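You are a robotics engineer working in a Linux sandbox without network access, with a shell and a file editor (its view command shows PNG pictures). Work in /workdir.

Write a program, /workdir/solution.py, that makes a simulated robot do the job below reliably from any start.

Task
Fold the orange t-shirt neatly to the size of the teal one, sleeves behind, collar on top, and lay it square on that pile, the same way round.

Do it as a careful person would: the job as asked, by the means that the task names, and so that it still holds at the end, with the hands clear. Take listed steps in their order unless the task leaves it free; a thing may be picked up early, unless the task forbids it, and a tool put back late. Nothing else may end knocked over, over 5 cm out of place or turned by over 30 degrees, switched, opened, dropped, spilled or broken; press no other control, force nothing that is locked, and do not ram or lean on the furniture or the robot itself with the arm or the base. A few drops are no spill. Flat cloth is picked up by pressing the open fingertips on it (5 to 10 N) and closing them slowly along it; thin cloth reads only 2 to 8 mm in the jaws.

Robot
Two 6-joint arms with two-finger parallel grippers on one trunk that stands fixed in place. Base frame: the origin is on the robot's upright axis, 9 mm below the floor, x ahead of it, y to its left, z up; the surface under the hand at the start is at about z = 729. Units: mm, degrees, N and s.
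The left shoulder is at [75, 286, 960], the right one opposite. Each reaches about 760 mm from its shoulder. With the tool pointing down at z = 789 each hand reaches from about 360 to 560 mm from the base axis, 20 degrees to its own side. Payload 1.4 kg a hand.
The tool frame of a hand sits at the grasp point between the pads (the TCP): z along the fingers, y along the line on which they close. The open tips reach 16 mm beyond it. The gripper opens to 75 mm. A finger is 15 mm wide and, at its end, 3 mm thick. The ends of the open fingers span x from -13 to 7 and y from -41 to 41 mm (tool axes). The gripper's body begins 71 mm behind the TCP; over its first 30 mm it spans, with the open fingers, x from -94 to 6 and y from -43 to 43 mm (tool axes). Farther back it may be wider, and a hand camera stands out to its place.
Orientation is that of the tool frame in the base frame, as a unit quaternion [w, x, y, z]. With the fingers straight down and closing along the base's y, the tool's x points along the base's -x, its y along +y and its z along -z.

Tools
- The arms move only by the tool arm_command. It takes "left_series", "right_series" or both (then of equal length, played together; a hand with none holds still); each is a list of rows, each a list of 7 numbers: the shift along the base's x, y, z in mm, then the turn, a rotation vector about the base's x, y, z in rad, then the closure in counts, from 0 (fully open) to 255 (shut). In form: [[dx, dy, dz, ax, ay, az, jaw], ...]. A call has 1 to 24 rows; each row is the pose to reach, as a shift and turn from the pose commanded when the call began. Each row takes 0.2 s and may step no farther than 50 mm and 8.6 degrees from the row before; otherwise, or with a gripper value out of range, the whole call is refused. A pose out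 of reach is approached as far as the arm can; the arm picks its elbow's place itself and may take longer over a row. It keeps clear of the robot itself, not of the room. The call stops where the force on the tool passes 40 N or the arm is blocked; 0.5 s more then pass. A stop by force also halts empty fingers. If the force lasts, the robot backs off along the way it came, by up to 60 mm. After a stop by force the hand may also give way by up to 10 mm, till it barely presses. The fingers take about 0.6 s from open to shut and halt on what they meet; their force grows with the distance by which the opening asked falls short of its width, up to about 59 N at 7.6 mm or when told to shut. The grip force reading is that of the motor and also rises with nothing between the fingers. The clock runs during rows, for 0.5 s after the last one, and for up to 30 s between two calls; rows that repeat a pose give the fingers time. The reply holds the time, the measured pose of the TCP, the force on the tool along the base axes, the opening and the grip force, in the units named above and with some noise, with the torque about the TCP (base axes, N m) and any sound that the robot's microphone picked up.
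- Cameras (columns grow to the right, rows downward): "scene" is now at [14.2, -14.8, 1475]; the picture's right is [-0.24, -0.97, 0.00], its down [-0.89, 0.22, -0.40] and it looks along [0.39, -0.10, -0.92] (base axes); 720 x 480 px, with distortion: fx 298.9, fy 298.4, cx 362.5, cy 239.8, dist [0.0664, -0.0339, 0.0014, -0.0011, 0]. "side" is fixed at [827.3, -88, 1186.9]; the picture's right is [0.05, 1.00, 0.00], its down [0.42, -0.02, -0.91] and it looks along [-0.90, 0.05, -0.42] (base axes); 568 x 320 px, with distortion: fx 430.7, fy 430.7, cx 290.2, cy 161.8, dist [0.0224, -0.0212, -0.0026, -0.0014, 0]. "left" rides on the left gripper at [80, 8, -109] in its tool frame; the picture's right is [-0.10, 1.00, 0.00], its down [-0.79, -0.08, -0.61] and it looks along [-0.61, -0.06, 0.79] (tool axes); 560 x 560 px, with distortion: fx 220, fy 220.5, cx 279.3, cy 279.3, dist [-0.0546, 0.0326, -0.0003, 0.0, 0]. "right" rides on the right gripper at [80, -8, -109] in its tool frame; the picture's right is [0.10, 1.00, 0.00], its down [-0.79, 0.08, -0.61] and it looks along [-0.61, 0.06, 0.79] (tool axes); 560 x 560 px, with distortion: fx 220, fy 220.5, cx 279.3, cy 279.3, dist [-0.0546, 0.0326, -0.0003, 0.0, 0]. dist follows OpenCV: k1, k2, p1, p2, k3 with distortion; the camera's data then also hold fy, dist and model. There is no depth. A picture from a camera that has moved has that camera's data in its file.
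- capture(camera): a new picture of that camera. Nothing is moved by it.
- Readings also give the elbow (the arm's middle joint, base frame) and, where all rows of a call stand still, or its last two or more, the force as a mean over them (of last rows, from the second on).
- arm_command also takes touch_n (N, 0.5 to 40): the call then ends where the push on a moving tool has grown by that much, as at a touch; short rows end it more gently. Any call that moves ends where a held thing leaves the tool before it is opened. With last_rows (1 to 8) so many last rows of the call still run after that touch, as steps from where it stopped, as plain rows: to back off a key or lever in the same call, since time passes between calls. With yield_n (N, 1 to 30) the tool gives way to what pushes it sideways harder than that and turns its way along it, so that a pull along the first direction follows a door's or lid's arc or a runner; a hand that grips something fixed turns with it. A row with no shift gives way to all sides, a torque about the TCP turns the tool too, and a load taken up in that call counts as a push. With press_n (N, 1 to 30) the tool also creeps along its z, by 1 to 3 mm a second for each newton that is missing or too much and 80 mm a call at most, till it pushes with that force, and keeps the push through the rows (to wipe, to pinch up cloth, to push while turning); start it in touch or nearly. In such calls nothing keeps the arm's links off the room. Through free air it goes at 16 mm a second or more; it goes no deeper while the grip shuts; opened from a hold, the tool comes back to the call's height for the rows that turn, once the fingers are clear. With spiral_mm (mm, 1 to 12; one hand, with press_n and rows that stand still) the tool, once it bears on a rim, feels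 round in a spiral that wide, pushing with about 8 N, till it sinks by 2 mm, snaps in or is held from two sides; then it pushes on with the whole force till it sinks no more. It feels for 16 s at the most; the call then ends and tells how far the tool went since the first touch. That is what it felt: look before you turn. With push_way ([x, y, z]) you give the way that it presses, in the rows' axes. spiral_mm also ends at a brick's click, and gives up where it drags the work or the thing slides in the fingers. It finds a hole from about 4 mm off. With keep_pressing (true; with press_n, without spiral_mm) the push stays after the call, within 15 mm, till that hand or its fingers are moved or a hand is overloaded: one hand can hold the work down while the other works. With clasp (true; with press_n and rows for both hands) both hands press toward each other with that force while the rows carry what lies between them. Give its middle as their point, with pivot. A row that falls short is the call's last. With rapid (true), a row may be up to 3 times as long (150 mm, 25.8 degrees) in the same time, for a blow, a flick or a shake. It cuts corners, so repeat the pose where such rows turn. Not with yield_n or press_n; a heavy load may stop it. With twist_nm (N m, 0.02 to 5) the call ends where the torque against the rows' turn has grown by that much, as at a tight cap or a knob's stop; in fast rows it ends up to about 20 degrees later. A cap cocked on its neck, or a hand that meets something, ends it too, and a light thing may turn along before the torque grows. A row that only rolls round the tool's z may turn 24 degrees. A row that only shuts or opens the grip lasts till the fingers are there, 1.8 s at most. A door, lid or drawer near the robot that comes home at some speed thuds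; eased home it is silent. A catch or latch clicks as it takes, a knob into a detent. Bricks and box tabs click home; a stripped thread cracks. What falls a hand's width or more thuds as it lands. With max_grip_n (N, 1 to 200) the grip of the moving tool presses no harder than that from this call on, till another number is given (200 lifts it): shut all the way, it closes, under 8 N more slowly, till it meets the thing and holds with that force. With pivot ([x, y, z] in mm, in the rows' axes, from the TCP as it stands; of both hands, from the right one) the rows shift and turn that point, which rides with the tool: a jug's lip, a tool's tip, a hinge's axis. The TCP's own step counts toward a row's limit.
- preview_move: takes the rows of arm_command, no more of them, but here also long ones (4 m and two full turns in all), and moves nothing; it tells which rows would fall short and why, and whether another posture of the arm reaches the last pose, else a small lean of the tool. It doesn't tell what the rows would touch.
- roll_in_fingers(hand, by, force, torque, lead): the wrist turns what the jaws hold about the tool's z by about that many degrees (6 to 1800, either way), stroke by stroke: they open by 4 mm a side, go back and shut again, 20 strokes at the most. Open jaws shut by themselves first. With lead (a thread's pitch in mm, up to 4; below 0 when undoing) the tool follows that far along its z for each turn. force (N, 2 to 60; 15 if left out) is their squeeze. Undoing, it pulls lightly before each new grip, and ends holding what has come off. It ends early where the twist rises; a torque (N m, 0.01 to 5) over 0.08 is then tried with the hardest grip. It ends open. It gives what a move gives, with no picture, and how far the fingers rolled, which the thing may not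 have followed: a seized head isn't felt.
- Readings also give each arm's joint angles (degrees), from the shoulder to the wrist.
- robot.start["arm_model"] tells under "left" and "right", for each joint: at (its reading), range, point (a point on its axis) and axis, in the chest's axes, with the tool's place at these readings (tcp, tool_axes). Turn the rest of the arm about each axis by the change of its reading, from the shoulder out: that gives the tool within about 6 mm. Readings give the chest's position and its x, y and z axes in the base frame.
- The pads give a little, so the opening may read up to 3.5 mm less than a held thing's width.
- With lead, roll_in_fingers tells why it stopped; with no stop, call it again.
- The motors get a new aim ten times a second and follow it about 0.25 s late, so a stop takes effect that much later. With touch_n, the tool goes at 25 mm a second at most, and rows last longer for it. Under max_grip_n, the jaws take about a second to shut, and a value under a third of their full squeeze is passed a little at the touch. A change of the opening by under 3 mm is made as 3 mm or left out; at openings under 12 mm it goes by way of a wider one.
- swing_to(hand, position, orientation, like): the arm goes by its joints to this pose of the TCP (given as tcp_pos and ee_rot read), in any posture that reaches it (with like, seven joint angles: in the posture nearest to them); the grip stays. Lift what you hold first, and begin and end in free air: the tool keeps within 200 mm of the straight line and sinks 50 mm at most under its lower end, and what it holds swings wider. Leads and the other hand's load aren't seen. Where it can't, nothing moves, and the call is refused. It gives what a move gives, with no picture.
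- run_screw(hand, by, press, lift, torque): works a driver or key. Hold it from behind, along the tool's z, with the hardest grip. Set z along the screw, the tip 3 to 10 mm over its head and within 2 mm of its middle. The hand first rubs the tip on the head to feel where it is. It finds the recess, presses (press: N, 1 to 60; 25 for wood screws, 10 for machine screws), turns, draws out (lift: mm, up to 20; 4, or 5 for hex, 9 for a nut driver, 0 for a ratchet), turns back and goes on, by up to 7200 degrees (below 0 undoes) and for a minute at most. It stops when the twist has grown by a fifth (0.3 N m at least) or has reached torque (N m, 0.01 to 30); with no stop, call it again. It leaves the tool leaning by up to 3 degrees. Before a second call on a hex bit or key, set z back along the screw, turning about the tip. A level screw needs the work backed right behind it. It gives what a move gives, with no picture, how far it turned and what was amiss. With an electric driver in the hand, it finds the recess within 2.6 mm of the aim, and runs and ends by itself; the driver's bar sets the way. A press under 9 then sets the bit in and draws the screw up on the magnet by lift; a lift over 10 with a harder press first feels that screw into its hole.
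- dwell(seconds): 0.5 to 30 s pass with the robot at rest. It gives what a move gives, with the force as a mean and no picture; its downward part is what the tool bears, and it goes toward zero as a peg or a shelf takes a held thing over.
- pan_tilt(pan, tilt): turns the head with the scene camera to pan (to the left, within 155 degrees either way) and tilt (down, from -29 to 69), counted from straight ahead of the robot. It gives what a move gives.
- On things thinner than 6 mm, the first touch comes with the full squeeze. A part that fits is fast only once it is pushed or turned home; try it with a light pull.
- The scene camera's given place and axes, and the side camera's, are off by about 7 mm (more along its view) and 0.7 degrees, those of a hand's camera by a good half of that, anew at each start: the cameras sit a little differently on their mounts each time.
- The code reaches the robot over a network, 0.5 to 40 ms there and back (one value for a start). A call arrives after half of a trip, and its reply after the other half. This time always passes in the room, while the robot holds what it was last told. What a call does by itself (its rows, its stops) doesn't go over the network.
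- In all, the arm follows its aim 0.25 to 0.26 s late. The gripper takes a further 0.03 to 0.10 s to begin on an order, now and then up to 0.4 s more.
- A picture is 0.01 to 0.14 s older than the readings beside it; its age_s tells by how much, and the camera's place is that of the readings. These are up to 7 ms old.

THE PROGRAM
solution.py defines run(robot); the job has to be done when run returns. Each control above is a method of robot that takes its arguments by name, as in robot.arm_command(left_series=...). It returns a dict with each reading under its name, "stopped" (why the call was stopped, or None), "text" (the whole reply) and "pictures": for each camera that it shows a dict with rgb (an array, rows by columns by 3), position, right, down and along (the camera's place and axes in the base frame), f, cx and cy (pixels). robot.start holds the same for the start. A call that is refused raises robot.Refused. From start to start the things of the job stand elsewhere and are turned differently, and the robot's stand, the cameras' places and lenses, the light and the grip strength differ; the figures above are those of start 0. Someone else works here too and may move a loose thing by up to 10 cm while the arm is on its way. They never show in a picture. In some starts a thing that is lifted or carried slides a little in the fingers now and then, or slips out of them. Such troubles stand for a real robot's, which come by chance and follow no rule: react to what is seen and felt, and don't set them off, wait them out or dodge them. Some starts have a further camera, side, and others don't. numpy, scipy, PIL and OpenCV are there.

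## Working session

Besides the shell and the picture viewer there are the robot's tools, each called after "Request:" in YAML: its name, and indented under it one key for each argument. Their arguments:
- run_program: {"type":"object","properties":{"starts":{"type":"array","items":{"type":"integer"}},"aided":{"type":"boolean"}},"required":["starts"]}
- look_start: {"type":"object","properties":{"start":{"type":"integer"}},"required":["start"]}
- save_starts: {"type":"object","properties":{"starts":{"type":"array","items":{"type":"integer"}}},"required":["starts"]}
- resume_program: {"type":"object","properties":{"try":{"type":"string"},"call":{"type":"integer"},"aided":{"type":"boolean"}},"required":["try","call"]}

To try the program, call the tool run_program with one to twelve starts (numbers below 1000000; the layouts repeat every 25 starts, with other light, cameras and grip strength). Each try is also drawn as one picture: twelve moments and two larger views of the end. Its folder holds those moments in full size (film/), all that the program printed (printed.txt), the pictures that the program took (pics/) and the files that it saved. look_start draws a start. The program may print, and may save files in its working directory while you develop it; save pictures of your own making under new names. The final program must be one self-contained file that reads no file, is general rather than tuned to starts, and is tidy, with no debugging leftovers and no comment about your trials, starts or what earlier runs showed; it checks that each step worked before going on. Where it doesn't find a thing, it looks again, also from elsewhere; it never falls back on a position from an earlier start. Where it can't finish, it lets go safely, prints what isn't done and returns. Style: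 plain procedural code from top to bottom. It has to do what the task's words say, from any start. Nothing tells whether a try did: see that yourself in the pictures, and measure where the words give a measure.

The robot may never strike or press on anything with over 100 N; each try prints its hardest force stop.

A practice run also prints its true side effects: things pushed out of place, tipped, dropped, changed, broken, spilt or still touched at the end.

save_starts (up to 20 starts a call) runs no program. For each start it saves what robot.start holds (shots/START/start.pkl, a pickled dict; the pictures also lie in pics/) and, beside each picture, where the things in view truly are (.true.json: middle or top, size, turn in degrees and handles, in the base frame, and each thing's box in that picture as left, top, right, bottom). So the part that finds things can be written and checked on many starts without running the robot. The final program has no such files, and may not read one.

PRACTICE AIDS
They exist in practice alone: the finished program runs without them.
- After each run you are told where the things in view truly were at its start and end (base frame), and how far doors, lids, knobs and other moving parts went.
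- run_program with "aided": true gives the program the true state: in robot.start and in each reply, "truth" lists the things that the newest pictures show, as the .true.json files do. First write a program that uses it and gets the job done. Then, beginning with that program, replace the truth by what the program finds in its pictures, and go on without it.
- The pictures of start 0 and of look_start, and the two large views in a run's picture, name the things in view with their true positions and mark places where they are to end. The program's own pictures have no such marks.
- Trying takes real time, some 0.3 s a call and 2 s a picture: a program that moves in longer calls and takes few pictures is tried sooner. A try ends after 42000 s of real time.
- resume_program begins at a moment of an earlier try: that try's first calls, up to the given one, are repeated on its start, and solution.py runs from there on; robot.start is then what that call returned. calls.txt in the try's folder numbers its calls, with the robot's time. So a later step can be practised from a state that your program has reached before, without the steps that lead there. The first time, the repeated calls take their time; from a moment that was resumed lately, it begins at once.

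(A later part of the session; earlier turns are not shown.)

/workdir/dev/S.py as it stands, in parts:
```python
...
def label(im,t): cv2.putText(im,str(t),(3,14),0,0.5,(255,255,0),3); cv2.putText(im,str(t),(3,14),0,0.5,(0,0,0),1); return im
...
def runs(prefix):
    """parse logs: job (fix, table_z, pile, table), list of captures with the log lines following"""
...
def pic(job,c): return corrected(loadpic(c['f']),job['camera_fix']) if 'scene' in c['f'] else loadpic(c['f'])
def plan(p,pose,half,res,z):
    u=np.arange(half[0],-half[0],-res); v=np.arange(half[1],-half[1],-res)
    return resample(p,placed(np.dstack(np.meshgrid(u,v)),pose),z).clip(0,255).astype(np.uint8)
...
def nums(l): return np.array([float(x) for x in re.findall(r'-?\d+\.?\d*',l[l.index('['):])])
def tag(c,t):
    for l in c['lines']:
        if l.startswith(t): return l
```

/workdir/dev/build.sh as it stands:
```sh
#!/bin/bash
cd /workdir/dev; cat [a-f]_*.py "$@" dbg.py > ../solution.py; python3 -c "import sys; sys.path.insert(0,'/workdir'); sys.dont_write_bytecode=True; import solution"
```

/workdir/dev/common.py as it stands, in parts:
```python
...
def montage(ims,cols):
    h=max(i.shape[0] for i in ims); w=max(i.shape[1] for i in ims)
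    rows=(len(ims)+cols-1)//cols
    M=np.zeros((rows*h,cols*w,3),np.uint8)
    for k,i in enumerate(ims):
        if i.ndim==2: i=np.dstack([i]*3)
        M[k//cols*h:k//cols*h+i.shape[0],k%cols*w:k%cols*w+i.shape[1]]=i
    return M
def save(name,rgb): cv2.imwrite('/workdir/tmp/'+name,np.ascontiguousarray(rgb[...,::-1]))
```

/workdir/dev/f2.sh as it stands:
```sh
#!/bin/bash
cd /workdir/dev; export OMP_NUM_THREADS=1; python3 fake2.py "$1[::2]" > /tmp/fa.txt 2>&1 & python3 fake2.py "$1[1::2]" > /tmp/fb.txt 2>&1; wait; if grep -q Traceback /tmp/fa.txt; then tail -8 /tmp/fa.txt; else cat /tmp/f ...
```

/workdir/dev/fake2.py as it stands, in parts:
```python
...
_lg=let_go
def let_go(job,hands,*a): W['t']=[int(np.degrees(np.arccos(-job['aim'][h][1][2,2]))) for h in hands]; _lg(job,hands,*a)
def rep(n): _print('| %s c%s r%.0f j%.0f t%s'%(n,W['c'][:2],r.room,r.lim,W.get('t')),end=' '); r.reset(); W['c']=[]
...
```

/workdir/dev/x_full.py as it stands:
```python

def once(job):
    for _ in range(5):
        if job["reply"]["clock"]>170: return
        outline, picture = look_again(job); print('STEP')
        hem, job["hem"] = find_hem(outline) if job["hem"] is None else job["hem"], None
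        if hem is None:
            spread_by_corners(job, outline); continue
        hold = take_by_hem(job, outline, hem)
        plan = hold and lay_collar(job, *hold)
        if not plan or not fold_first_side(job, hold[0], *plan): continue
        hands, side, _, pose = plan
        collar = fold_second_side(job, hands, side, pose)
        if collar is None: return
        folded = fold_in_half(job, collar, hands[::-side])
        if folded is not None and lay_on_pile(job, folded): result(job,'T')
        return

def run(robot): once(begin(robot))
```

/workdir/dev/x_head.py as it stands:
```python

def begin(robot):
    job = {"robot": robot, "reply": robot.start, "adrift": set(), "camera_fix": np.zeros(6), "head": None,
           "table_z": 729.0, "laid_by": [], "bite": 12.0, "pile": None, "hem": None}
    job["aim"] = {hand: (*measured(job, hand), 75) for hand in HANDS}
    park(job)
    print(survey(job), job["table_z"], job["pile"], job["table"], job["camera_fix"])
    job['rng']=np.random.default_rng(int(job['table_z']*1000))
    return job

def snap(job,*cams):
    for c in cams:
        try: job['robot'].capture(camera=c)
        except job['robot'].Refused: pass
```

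```bash
cd /workdir/dev && sed -i "s/np.arccos(-job\['aim'\]\[h\]\[1\]\[2,2\])/np.arccos(-.99999*job['aim'][h][1][2,2])/" fake2.py; time ./f2.sh "[0,2,4,8,9,12,13,15,16,17,19,20]"
```

```text
 0 a | S1 c[4] r42 j-31 t[28,25] | S2 c[8] r71 j8 t[7,0] | H c[33] r-1 j4 t[41,47] | T1 c[484,6] r327 j12 t[0] 
 0 t | S1 c[23] r41 j-59 t[0,13] | S2 c[16] r126 j5 t[0,20] | H c[33] r0 j4 t[47,41] | T1 c[484,6] r386 j4 t[0] 
 2 a | S1 c[4] r11 j-27 t[42,40] | S2 c[8] r70 j6 t[14,7] | H c[33] r0 j4 t[53,53] | T1 c[10,10] r72 j5 t[30] 
 4 a | S1 c[4] r45 j-30 t[28,25] | S2 c[8] r71 j4 t[7,0] | H c[32] r3 j4 t[56,50] | T1 c[7668,8] r357 j3 t[5] 
 4 t | S1 c[23] r42 j4 t[24,13] | S2 c[48] r202 j7 t[30,20] | H c[36] r-0 j4 t[56,36] | T1 c[7668,8] r341 j4 t[5] 
 8 a | S1 c[4] r45 j-29 t[25,28] | S2 c[8] r71 j11 t[0,7] | H c[33] r2 j4 t[47,41] | T1 c[60,16] r386 j9 t[24] 
 8 t | S1 c[23] r31 j4 t[12,30] | S2 c[30] r67 j4 t[15,20] | H c[33] r-0 j4 t[47,41] | T1 c[60,16] r386 j9 t[24] 
 9 a | S1 c[4] r62 j-30 t[28,40] | S2 c[8] r73 j8 t[14,0] | H c[32] r8 j5 t[50,36] | T1 c[1,8] r116 j4 t[31] 
12 a | S1 c[5] r13 j-28 t[28,40] | S2 c[13] r105 j4 t[0,21] | H c[31] r8 j4 t[41,49] | T0 c[5,57] r259 j7 t[28] 
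13 a | S1 c[4] r46 j-29 t[25,28] | S2 c[8] r71 j5 t[0,7] | H c[33] r0 j6 t[47,41] | T1 c[31,12] r80 j5 t[63] 
13 t | S1 c[23] r12 j-59 t[18,0] | S2 c[28] r66 j5 t[20,20] | H c[33] r-0 j5 t[53,36] | T1 c[31,12] r80 j5 t[63] 
15 a | S1 c[4] r45 j-29 t[28,25] | S2 c[8] r71 j5 t[7,0] | H c[33] r1 j4 t[53,53] | T1 c[9883,3] r370 j5 t[28] 
15 t | S1 c[23] r42 j-59 t[0,13] | S2 c[16] r126 j8 t[0,20] | H c[28] r4 j4 t[35,59] | T1 c[9883,3] r402 j5 t[28] 
16 a | S1 c[4] r38 j-24 t[21,44] | S2 c[13] r107 j4 t[0,21] | H c[63] r6 j4 t[30,50] | T1 c[19,3033] r368 j4 t[70] 
16 t | S1 c[17] r54 j4 t[25,13] | S2 c[30] r67 j4 t[20,15] | H c[63] r6 j4 t[30,50] | T1 c[19,3033] r368 j4 t[70] 
17 a | S1 c[6] r35 j-45 t[30,45] | S2 c[8] r75 j4 t[14,0] | H c[33] r5 j4 t[47,47] | T1 c[20,6] r84 j5 t[30] 
19 a | S1 c[5] r-0 j-63 t[14,31] | S2 c[14] r88 j6 t[5,21] | H c[52] r4 j4 t[41,20] | T1 c[17,8230] r378 j4 t[56] 
19 t | S1 c[24] r23 j4 t[30,7] | S2 c[47] r55 j4 t[27,25] | H c[52] r4 j4 t[41,20] | T1 c[17,8230] r378 j4 t[56] 
20 t | S1 c[18] r58 j4 t[25,13] | S2 c[24] r98 j4 t[12,20] | H c[61] r-0 j6 t[50,10] | T1 c[9,3617] r307 j5 t[49] 
real	1m58.958s
user	3m19.202s
sys	0m9.002s
```

```bash
cd /workdir/dev && ./build.sh x_head.py x_res.py x_full.py && grep -o "^def [a-z_]*" ../solution.py | sort | uniq -d
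```

```text
def run
```

Request:
run_program:
  starts: [0,3,4,7,22,14,1,9,12,17,20,21]
  aided: true

```text
start 0: the program ran to its end; ended at 318 s after 157 calls; force stops 0; side effects: none; picture: runs/035_start0/film.png
truly, at the start (base frame, mm): orange t-shirt middle [343.0, -12.0, 759.0], its own corners (two of the hem, then the upper outer ends) [[311.0, -31.0, 731.0], [359.0, -30.0, 731.0], [416.0, -67.0, 730.0], [294.0, 70.0, 730.0]], the middle of its top edge [391.0, 31.0, 730.0], 20% lying open; folded teal t-shirt middle [385.0, -482.0, 760.0], turned -90.0 degrees; folded blue t-shirt middle [383.0, -479.0, 739.0], turned -93.0 degrees
truly, at the end (base frame, mm): orange t-shirt middle [373.0, -488.0, 783.0], its own corners (two of the hem, then the upper outer ends) [[448.0, -473.0, 781.0], [431.0, -519.0, 780.0], [376.0, -487.0, 776.0], [389.0, -390.0, 770.0]], the middle of its top edge [478.0, -515.0, 774.0], 31% lying open; folded teal t-shirt middle [385.0, -482.0, 760.0], turned -90.0 degrees; folded blue t-shirt middle [383.0, -479.0, 739.0], turned -93.0 degrees

start 3: the program ran to its end; ended at 329 s after 168 calls; force stops 0; side effects: none; picture: runs/035_start3/film.png
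truly, at the start (base frame, mm): orange t-shirt middle [358.0, -102.0, 753.0], its own corners (two of the hem, then the upper outer ends) [[323.0, -113.0, 724.0], [369.0, -123.0, 724.0], [417.0, -171.0, 724.0], [329.0, -11.0, 724.0]], the middle of its top edge [415.0, -70.0, 724.0], 21% lying open; folded teal t-shirt middle [417.0, -384.0, 754.0], turned -63.0 degrees; folded blue t-shirt middle [413.0, -386.0, 733.0], turned -66.0 degrees
truly, at the end (base frame, mm): orange t-shirt middle [401.0, -375.0, 782.0], its own corners (two of the hem, then the upper outer ends) [[450.0, -267.0, 758.0], [491.0, -400.0, 769.0], [458.0, -418.0, 772.0], [374.0, -378.0, 771.0]], the middle of its top edge [495.0, -343.0, 766.0], 24% lying open; folded teal t-shirt middle [421.0, -394.0, 754.0], turned -63.0 degrees; folded blue t-shirt middle [414.0, -388.0, 733.0], turned -66.0 degrees

start 4: the program ran to its end; ended at 193 s after 102 calls; force stops 0; side effects: none; picture: runs/035_start4/film.png
truly, at the start (base frame, mm): orange t-shirt middle [403.0, -93.0, 752.0], its own corners (two of the hem, then the upper outer ends) [[369.0, -105.0, 723.0], [415.0, -114.0, 723.0], [464.0, -161.0, 723.0], [373.0, -3.0, 723.0]], the middle of its top edge [460.0, -60.0, 723.0], 21% lying open
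truly, at the end (base frame, mm): orange t-shirt middle [556.0, -2.0, 728.0], its own corners (two of the hem, then the upper outer ends) [[360.0, -141.0, 726.0], [364.0, 120.0, 726.0], [627.0, 223.0, 733.0], [654.0, -234.0, 751.0]], the middle of its top edge [556.0, -14.0, 727.0], 67% lying open; folded teal t-shirt middle [494.0, -526.0, 753.0], turned -108.0 degrees; folded blue t-shirt middle [492.0, -520.0, 732.0], turned -110.0 degrees

start 7: the program ran to its end; ended at 281 s after 141 calls; force stops 0; side effects: guest tee on the floor; picture: runs/035_start7/film.png
truly, at the start (base frame, mm): orange t-shirt middle [420.0, 0.0, 752.0], its own corners (two of the hem, then the upper outer ends) [[386.0, -14.0, 724.0], [433.0, -20.0, 724.0], [484.0, -64.0, 723.0], [384.0, 89.0, 723.0]], the middle of its top edge [474.0, 36.0, 724.0], 21% lying open; folded teal t-shirt middle [418.0, -330.0, 754.0], turned -67.0 degrees; folded blue t-shirt middle [414.0, -331.0, 732.0], turned -69.0 degrees
truly, at the end (base frame, mm): orange t-shirt middle [196.0, -95.0, 60.0], its own corners (two of the hem, then the upper outer ends) [[147.0, -119.0, 105.0], [142.0, -128.0, 108.0], [188.0, -98.0, 47.0], [168.0, 50.0, 47.0]], the middle of its top edge [232.0, -108.0, 4.0], 19% lying open; folded teal t-shirt middle [418.0, -330.0, 754.0], turned -67.0 degrees; folded blue t-shirt middle [414.0, -331.0, 732.0], turned -69.0 degrees
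p.r_[outline.mean(0), collar + turn, PILE_SIZE], loss="soft_l1", f_scale=3, max_nfev=40)
                                        ^^^^^^^^^^^^
AttributeError: 'NoneType' object has no attribute 'mean'

start 22: the program ran to its end; ended at 201 s after 106 calls; force stops 0; side effects: none; picture: runs/035_start22/film.png
truly, at the start (base frame, mm): orange t-shirt middle [414.0, -101.0, 751.0], its own corners (two of the hem, then the upper outer ends) [[377.0, -99.0, 722.0], [416.0, -125.0, 722.0], [442.0, -188.0, 722.0], [420.0, -6.0, 722.0]], the middle of its top edge [478.0, -93.0, 722.0], 21% lying open; folded teal t-shirt middle [489.0, -416.0, 752.0], turned -63.0 degrees; folded blue t-shirt middle [486.0, -417.0, 731.0], turned -65.0 degrees
truly, at the end (base frame, mm): orange t-shirt middle [472.0, -15.0, 728.0], its own corners (two of the hem, then the upper outer ends) [[298.0, 145.0, 727.0], [270.0, -140.0, 724.0], [557.0, -164.0, 722.0], [573.0, 151.0, 722.0]], the middle of its top edge [640.0, -42.0, 722.0], 82% lying open; folded teal t-shirt middle [489.0, -416.0, 752.0], turned -63.0 degrees; folded blue t-shirt middle [486.0, -417.0, 731.0], turned -65.0 degrees

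start 14: the program ran to its end; ended at 206 s after 106 calls; force stops 0; side effects: none; picture: runs/035_start14/film.png
truly, at the start (base frame, mm): orange t-shirt middle [299.0, -94.0, 741.0], its own corners (two of the hem, then the upper outer ends) [[263.0, -103.0, 713.0], [309.0, -116.0, 713.0], [353.0, -168.0, 712.0], [276.0, -1.0, 712.0]], the middle of its top edge [358.0, -67.0, 713.0], 21% lying open; folded teal t-shirt middle [442.0, -596.0, 743.0], turned -65.0 degrees; folded blue t-shirt middle [439.0, -596.0, 721.0], turned -68.0 degrees
truly, at the end (base frame, mm): orange t-shirt middle [538.0, 4.0, 721.0], its own corners (two of the hem, then the upper outer ends) [[443.0, -27.0, 726.0], [623.0, -220.0, 727.0], [379.0, -112.0, 723.0], [618.0, 219.0, 720.0]], the middle of its top edge [443.0, 128.0, 713.0], 56% lying open; folded teal t-shirt middle [442.0, -596.0, 743.0], turned -65.0 degrees; folded blue t-shirt middle [439.0, -596.0, 721.0], turned -68.0 degrees

start 1: the program ran to its end; ended at 224 s after 116 calls; force stops 0; side effects: none; picture: runs/035_start1/film.png
truly, at the start (base frame, mm): orange t-shirt middle [417.0, 59.0, 755.0], its own corners (two of the hem, then the upper outer ends) [[392.0, 86.0, 727.0], [403.0, 39.0, 727.0], [379.0, -24.0, 726.0], [488.0, 123.0, 726.0]], the middle of its top edge [470.0, 20.0, 727.0], 21% lying open; folded teal t-shirt middle [266.0, -283.0, 757.0], turned -121.0 degrees; folded blue t-shirt middle [271.0, -276.0, 735.0], turned -123.0 degrees
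truly, at the end (base frame, mm): orange t-shirt middle [518.0, 7.0, 733.0], its own corners (two of the hem, then the upper outer ends) [[651.0, 156.0, 740.0], [658.0, -104.0, 739.0], [456.0, -163.0, 726.0], [428.0, 175.0, 726.0]], the middle of its top edge [343.0, -21.0, 727.0], 75% lying open; folded teal t-shirt middle [266.0, -283.0, 757.0], turned -121.0 degrees; folded blue t-shirt middle [271.0, -276.0, 735.0], turned -123.0 degrees

start 9: the program ran to its end; ended at 186 s after 105 calls; force stops 0; side effects: none; picture: runs/035_start9/film.png
truly, at the start (base frame, mm): orange t-shirt middle [504.0, 80.0, 748.0], its own corners (two of the hem, then the upper outer ends) [[478.0, 106.0, 720.0], [489.0, 60.0, 720.0], [466.0, -3.0, 719.0], [573.0, 145.0, 719.0]], the middle of its top edge [557.0, 42.0, 720.0], 21% lying open; folded teal t-shirt middle [261.0, -183.0, 749.0], turned -136.0 degrees; folded blue t-shirt middle [262.0, -180.0, 728.0], turned -138.0 degrees
truly, at the end (base frame, mm): orange t-shirt middle [627.0, -12.0, 725.0], its own corners (two of the hem, then the upper outer ends) [[642.0, -255.0, 722.0], [817.0, -37.0, 720.0], [644.0, 172.0, 719.0], [472.0, -129.0, 719.0]], the middle of its top edge [480.0, 89.0, 720.0], 73% lying open; folded teal t-shirt middle [267.0, -182.0, 749.0], turned -133.0 degrees; folded blue t-shirt middle [270.0, -178.0, 728.0], turned -135.0 degrees

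start 12: the program ran to its end; ended at 197 s after 105 calls; force stops 0; side effects: none; picture: runs/035_start12/film.png
truly, at the start (base frame, mm): orange t-shirt middle [381.0, 243.0, 750.0], its own corners (two of the hem, then the upper outer ends) [[348.0, 226.0, 722.0], [395.0, 223.0, 722.0], [450.0, 182.0, 721.0], [339.0, 329.0, 721.0]], the middle of its top edge [433.0, 282.0, 722.0], 20% lying open; folded teal t-shirt middle [473.0, -75.0, 751.0], turned -112.0 degrees; folded blue t-shirt middle [472.0, -69.0, 730.0], turned -115.0 degrees
truly, at the end (base frame, mm): orange t-shirt middle [517.0, 215.0, 725.0], its own corners (two of the hem, then the upper outer ends) [[544.0, -11.0, 735.0], [426.0, 214.0, 730.0], [627.0, 447.0, 722.0], [324.0, 96.0, 728.0]], the middle of its top edge [408.0, 339.0, 723.0], 65% lying open

start 17: the program ran to its end; ended at 160 s after 92 calls; force stops 0; side effects: none; picture: runs/035_start17/film.png
truly, at the start (base frame, mm): orange t-shirt middle [589.0, 38.0, 744.0], its own corners (two of the hem, then the upper outer ends) [[559.0, 58.0, 716.0], [580.0, 16.0, 716.0], [571.0, -51.0, 715.0], [643.0, 117.0, 715.0]], the middle of its top edge [649.0, 13.0, 716.0], 21% lying open; folded teal t-shirt middle [313.0, -201.0, 745.0], turned -160.0 degrees; folded blue t-shirt middle [318.0, -193.0, 724.0], turned -163.0 degrees
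truly, at the end (base frame, mm): orange t-shirt middle [513.0, -167.0, 729.0], its own corners (two of the hem, then the upper outer ends) [[314.0, -285.0, 773.0], [480.0, -366.0, 716.0], [642.0, -232.0, 721.0], [362.0, -5.0, 715.0]], the middle of its top edge [607.0, -21.0, 716.0], 69% lying open; folded teal t-shirt middle [313.0, -201.0, 745.0], turned -160.0 degrees

start 20: the program ran to its end; ended at 309 s after 159 calls; force stops 0; side effects: none; picture: runs/035_start20/film.png
truly, at the start (base frame, mm): orange t-shirt middle [311.0, 167.0, 743.0], its own corners (two of the hem, then the upper outer ends) [[299.0, 132.0, 714.0], [335.0, 162.0, 714.0], [403.0, 169.0, 714.0], [222.0, 201.0, 714.0]], the middle of its top edge [322.0, 231.0, 714.0], 21% lying open
truly, at the end (base frame, mm): orange t-shirt middle [747.0, 352.0, 725.0], its own corners (two of the hem, then the upper outer ends) [[846.0, 407.0, 727.0], [848.0, 348.0, 722.0], [755.0, 377.0, 718.0], [701.0, 395.0, 728.0]], the middle of its top edge [856.0, 363.0, 728.0], 29% lying open

start 21: the program ran to its end; ended at 172 s after 98 calls; force stops 0; side effects: none; picture: runs/035_start21/film.png
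truly, at the start (base frame, mm): orange t-shirt middle [434.0, 268.0, 740.0], its own corners (two of the hem, then the upper outer ends) [[398.0, 275.0, 712.0], [433.0, 244.0, 712.0], [451.0, 179.0, 711.0], [453.0, 362.0, 711.0]], the middle of its top edge [499.0, 268.0, 712.0], 21% lying open; folded teal t-shirt middle [458.0, -170.0, 741.0], turned -94.0 degrees; folded blue t-shirt middle [457.0, -169.0, 720.0], turned -96.0 degrees
truly, at the end (base frame, mm): orange t-shirt middle [338.0, 148.0, 721.0], its own corners (two of the hem, then the upper outer ends) [[274.0, -128.0, 727.0], [443.0, 65.0, 712.0], [316.0, 393.0, 713.0], [408.0, 159.0, 733.0]], the middle of its top edge [395.0, 286.0, 712.0], 39% lying open
```

```bash
cd /workdir/dev; python3 sum.py 035; cat > pl.py <<'E'
"""pl.py RUN names cols [starts] [size]: plan views of the PLAN/CLOSE/end pictures with these names"""
from S import *
names=sys.argv[2].split(','); cols=int(sys.argv[3]); N=int(sys.argv[5]) if len(sys.argv)>5 else 1500//cols; ims=[]
for r in sys.argv[1].split(','):
  for j in runs(r):
    if len(sys.argv)>4 and sys.argv[4] and j['n'] not in eval(sys.argv[4]): continue
    for c in j['caps']:
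        for l in c['lines']:
            w=l.split()
            if len(w)>2 and w[0] in('PLAN','CLOSE','STEP') and w[1] in names:
                v=nums(l); H=150 if w[0]!='PLAN' or w[1] in('packet','top') else 250; z=v[3] if w[0]=='CLOSE' else 56 if w[1] in('end','top') else 10
                im=plan(pic(j,c),v[:3],(H,H),2*H/N,j['table_z']+z)[:N,:N].copy(); q=lambda v:tuple((N/2+np.array(v)*N/2/H).astype(int).tolist())
                if H==150: cv2.rectangle(im,q((-92,-111)),q((92,111)),(0,0,255))
                if w[1] in('collar','neck'): cv2.circle(im,q((0,-100)),2,(0,0,255))
                ims.append(label(im,'%d '%j['n']+l[len(w[0])+1:l.index('[')].replace('collar ','')))
save('m.png',montage(ims[:48],cols))
E
python3 pl.py 035 collar 8
```

```text
0 t317.5 spread 417 HEM 294 (115 w55 m0.51) (65 w60 m0.39) (74 w84 m0.23) HEM 303 (57 w80 m0.28) (51 w82 m0.29) (28 w109 m0.80) S1@97 S2@114 H4@123 sl sl T@144
1 t224.2 spread 414 HEM 292 (60 w60 m0.56) (74 w59 m0.37) (55 w72 m0.23) HEM miss HEM 292 (56 w94 m0.26) (45 w83 m0.11) (42 w97 m0.25)
3 t328.9 spread 434 HEM 290 (89 w28 m0.41) (73 w31 m0.33) (80 w75 m0.23) HEM miss HEM 300 (71 w79 m0.27) (69 w82 m0.25) (22 w107 m0.79) S1@108 S2@125 H4@134 sl sl T@155 PM160
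4 t193.2 spread 241 HEM 198 spread draw_nearer spread 464 spread 471
7 t280.9 spread 449 HEM 293 (24 w107 m0.82) S1@64 S2@81 H4@90 sl !reach101 sl sl sl sl sl AttributeError: 'NoneType' object has no attribute 'mean'
9 t185.8 spread 418 HEM 295 (21 w97 m0.79) change_hands HEM PM77 313 (40 w103 m0.75) S1@84 PM88 !stopped in row 5 (left hand): 95 set_down
12 t197.2 spread 420 PM53 HEM miss spread 419 HEM 212 !reach90 spread 411 PM103
14 t206.3 spread 259 HEM 255 (134 w-0 m0.19) (174 w-4 m0.34) (164 w37 m0.37) HEM 224 spread 479
17 t159.7 spread miss spread 216 !body57 spread miss spread miss spread 266 !reach87 !reach89
20 t308.6 spread 468 HEM 291 (35 w94 m0.72) S1@68 S2@85 H4@94 sl !lean101 sl PM112 PM113 sl PM117 sl sl sl T@135 !reach139 miss T@143 !reach147 miss T@151 !reach155 miss
21 t172.1 spread 456 HEM 223 spread 499 spread 529
22 t201.2 spread 424 HEM 294 (97 w41 m0.48) (92 w46 m0.47) (59 w64 m0.23) HEM 269 (144 w53 m0.21) (128 w62 m0.19) (67 w77 m0.33)
```

View /workdir/tmp/m.png

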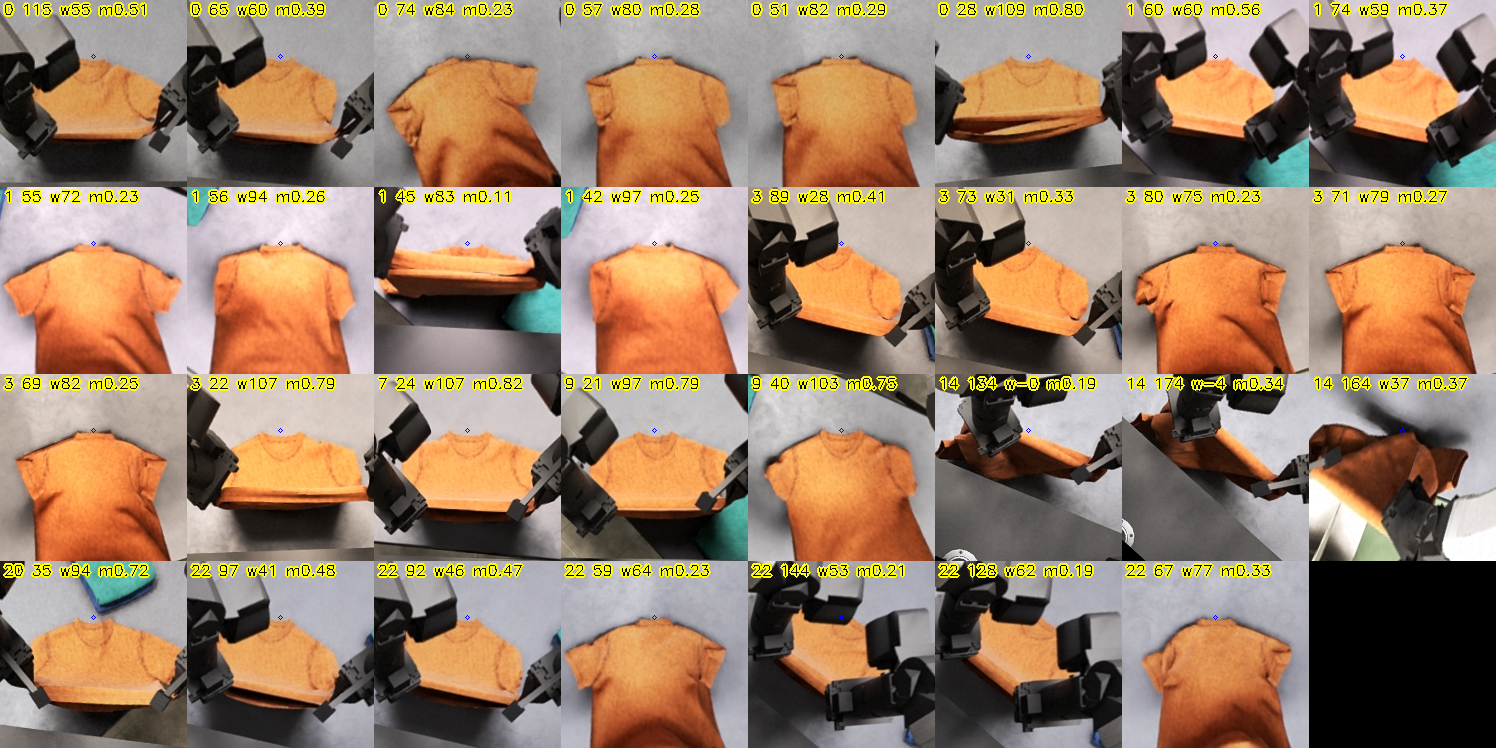

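```bash
cd /workdir/dev; for s in 0 3 7 20; do echo $s; grep -h -E "PLAN (S1|S2|slid|packet)|STEP end" ../runs/035_start$s/log.txt | sed -E 's/\.[0-9]+//g; s/ +/ /g; s/PLAN //' | head -8; done; python3 pl.py 035 neck,S1,S2,slid,packet,end 8 "[0,3,7,20]"
```

```text
0
S1 21 w107 [ 438 14 -104] [99 92 84 68 57] [256 -89] [ 147 -410]
S2 [ 393 27 -105] [208 207 202 201 195 186 175 162 153]
slid [ 416 -32 -175] [ 207 -50 -175] [ 220. -40. -180.]
packet [544 -5 5] [227 220] [219 161 4]
packet [ 401 -221 -0] [233 218] [ 5 16. -0]
STEP end [ 388 -472 0] [-115 -115] [143 103]
3
S1 17 w106 [ 425 8 -107] [77 67 60 57 55] [266 -97 ] [ 150 -379]
S2 [ 379 22 -106] [175 173 167 160 156 158 169 165 155]
slid [ 431 -41 -173] [ 222 -65 -173] [ 220. -40. -180.]
packet [569 -20 0] [206 204] [ 9 303 -27]
packet [ 324 -168 22] [205 201] [-6 17 -5]
STEP end [ 420 -387 27] [-85 -98] [143 102]
7
S1 29 w105 [454 142 83] [92 87 82 74 67] [ 238 -108] [ 150 -429]
S2 [407 142 86 ] [188 182 178 176 174 176 172 170 166]
slid [452 110 158] [257 188 158] [260. 180. 160.]
packet [714 38 361] [187 398] [-22 418. -22]
packet [377 -96 356] [189 374] [-10 55 -27]
packet [ 346 -103 372] [185 331] [ -4 24 -10]
packet [333 -99 376] [184 315] [ 4 14 -7]
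packet [328 -99 377] [185 305] [ 7 9 -6]
20
S1 22 w101 [424 281 86] [86 83 83 80 75] [ 240 -115] [ 150 -424 ]
S2 [381 274 88] [194 196 192 190 186 182 180 178 176]
slid [387 33 127] [260 200 127] [260. 180. 130.]
packet [471 -73. 312] [225 222] [-261 -238 -82]
packet [521 264 385] [213 228] [-106 -169 29]
packet [696 356 356] [219 225] [ -33 -117 24]
packet [732 355 362] [222 225] [-17 -86 30]
packet [749 353 366] [224 225] [-11 -70 34]
```

View /workdir/tmp/m.png

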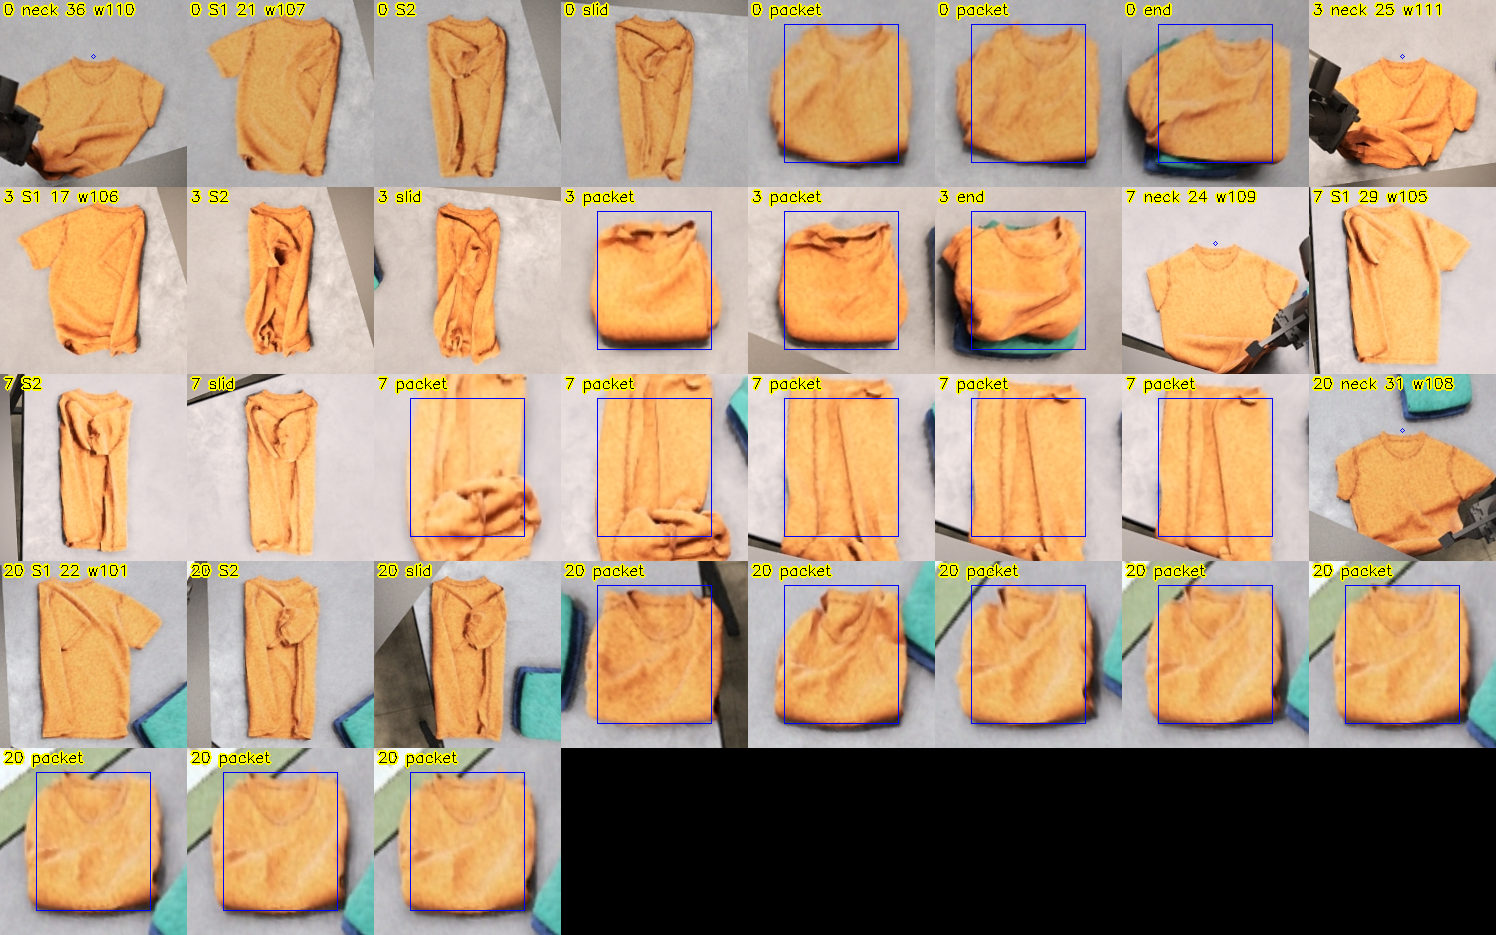

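```bash
cd /workdir/dev && cat > lg.sh <<'E'
#!/bin/bash
# lg.sh RUN START FROM TO
awk -v a=$3 -v b=$4 '/^#[0-9]/{n=substr($1,2)+0} n>=a&&n<=b' /workdir/runs/$1_start$2/log.txt | grep -v -E "capture|swing|MOVED folded blue" | sed -E 's/([0-9]{2})\.[0-9]+/\1/g; s/ +/ /g; s/out of reach, approached as far as the arm can//; s/arm_c //' | cut -c1-${5:-230}
E
chmod +x lg.sh; ./lg.sh 035 7 100 101; echo; ./lg.sh 035 20 100 101; ./lg.sh 035 20 108 118; echo; ./lg.sh 035 9 84 95; python3 steps.py 035 "[4,12,14,17,21]" 2>&1 | tail -3; cat steps.py
```

```text
#100 t189 n1 | l [308 235 740] F[2 1 7] w2.2 | r [267 122 750] F[ 0 1 14] w5.8
<< pinch l [304. 237.] yaw70 lean-25 r [262. 120.] yaw70 lean15 True
#101 t191 n21 | l [306 236 750] F[ 0 0 -4] w2.0 | r [267 122 750] F[ 0 1 12] w5.8 !! right hand : row 1 (row 1: the arm would meet the other arm; short by 21 mm and 0.0 degrees)

PLAN slid [387 33 127] [260 200 127] [260. 180. 130.]
#101 t188 n13 | l [333 214 859] F[-1 0 1] w34 | r [222 141 866] F[-1 0 2] w34 !! the right forearm leant on something, up to 4 N
#108 t202 n1 | l [ 576 -114 776] F[ 6 -4 -3] w19 | r [ 480 -205 786] F[-1 0 -3] w19
#109 t204 n4 | l [561 -96 878] F[-2 0 -3] w19 | r [ 482 -210 887] F[-1 0 -1] w19
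#110 t206 n11 | l [189 540 996] F[2 4 2] w19 | r [ 188 -540 995] F[1 0 1] w19
PLAN packet [471 -73. 312] [225 222] [-261 -238 -82]
>> slide
#112 t210 n12 | l [464 -71 862] F[ 5 -7 2] w75
PILE MOVED folded teal t-shirt [661, 78, 744] [680, 109, 744] -55 -89
#113 t216 n24 | l [497 150 736] F[ 7 -5 3] w74
PILE MOVED folded teal t-shirt [680, 109, 744] [684, 113, 744] -89 -94
#114 t219 n15 | l [511 272 848] F[ 1 0 -2] w75
#115 t222 n9 | l [187 539 997] F[2 4 1] w75 | r [ 188 -540 995] F[ 1 -1 1] w19
PLAN packet [521 264 385] [213 228] [-106 -169 29]
>> slide
#117 t225 n9 | l [519 260 863] F[-12 0 -1] w75
PILE MOVED folded teal t-shirt [684, 113, 744] [704, 113, 744] -94 -118
#118 t231 n24 | l [682 350 738] F[-4 -1 5] w75

#84 t144 n16 | l [736 144 948] F[-9 1 0] w2.0 | r [ 692 -150 962] F[-3 1 0] w1.0
PLAN collar 40 w103 m0.75 [550 68 158] [-51 -29] [420. 60. 170.] 1
>> fold_first_side
#86 t145 n1 | l [736 147 949] F[-3 0 1] w32
#87 t147 n4 | l [715 145 995] F[ 5 -1 1] w32
#88 t149 n11 | l [188 546 993] F[2 2 2] w32
PILE MOVED folded teal t-shirt [269, -179, 749] [267, -182, 749] -134 -133
#89 t152 n8 | r [ 676 -180 848] F[4 1 0] w1.0
PLAN neck 50 w106 [553 48 147] [-50 -40 ]
#91 t155 n12 | l [440 -6 868] F[-10 6 -2] w32
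#92 t156 n3 | l [444 -10 764] F[-3 3 1] w32
#93 t158 n5 | l [445 -11 737] F[ 5 -4 8] w32
#94 t163 n1 | l [447 -8 737] F[0 0 8] w1.4
<< pinch l [447. -8.] yaw-35 lean5 True
#95 t166 n14 | l [437 1 749] F[0 0 0] w0.7 | r [ 682 -178 870] F[1 2 1] w1.0 !! stopped in row 5 (left hand): the held thing left the tool; the commanded pose is now the measured one
>> set_down
from S import *
pre=sys.argv[1]; only=eval(sys.argv[2]) if len(sys.argv)>2 else None; res=float(sys.argv[3]) if len(sys.argv)>3 else 4.5
sl=eval('np.s_[%s]'%sys.argv[4]) if len(sys.argv)>4 else np.s_[1:]
rows=[]
for j in runs(pre):
    if only and j['n'] not in only: continue
    r=[]
    for k,c in list(enumerate(j['steps']))[sl]:
        p=pic(j,c); o=find_shirt(j,p); m=(o.min(0)+o.max(0))/2 if o is not None else np.array([450,0.])
        act=[l[3:].replace('spread_by_','') for l in c['lines'] if l.startswith('>>')]
        r.append(label(plan(p,np.r_[m,0],(300,300),res,j['table_z']+6),'%d.%d %s'%(j['n'],k,act[0][:8] if act else '')))
    rows.append(r)
n=max(map(len,rows)); cols=int(sys.argv[5]) if len(sys.argv)>5 else n
save('m.png',montage([i for r in rows for i in r+[np.zeros((1,1,3),np.uint8)]*((-len(r))%min(cols,n))],cols))
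```

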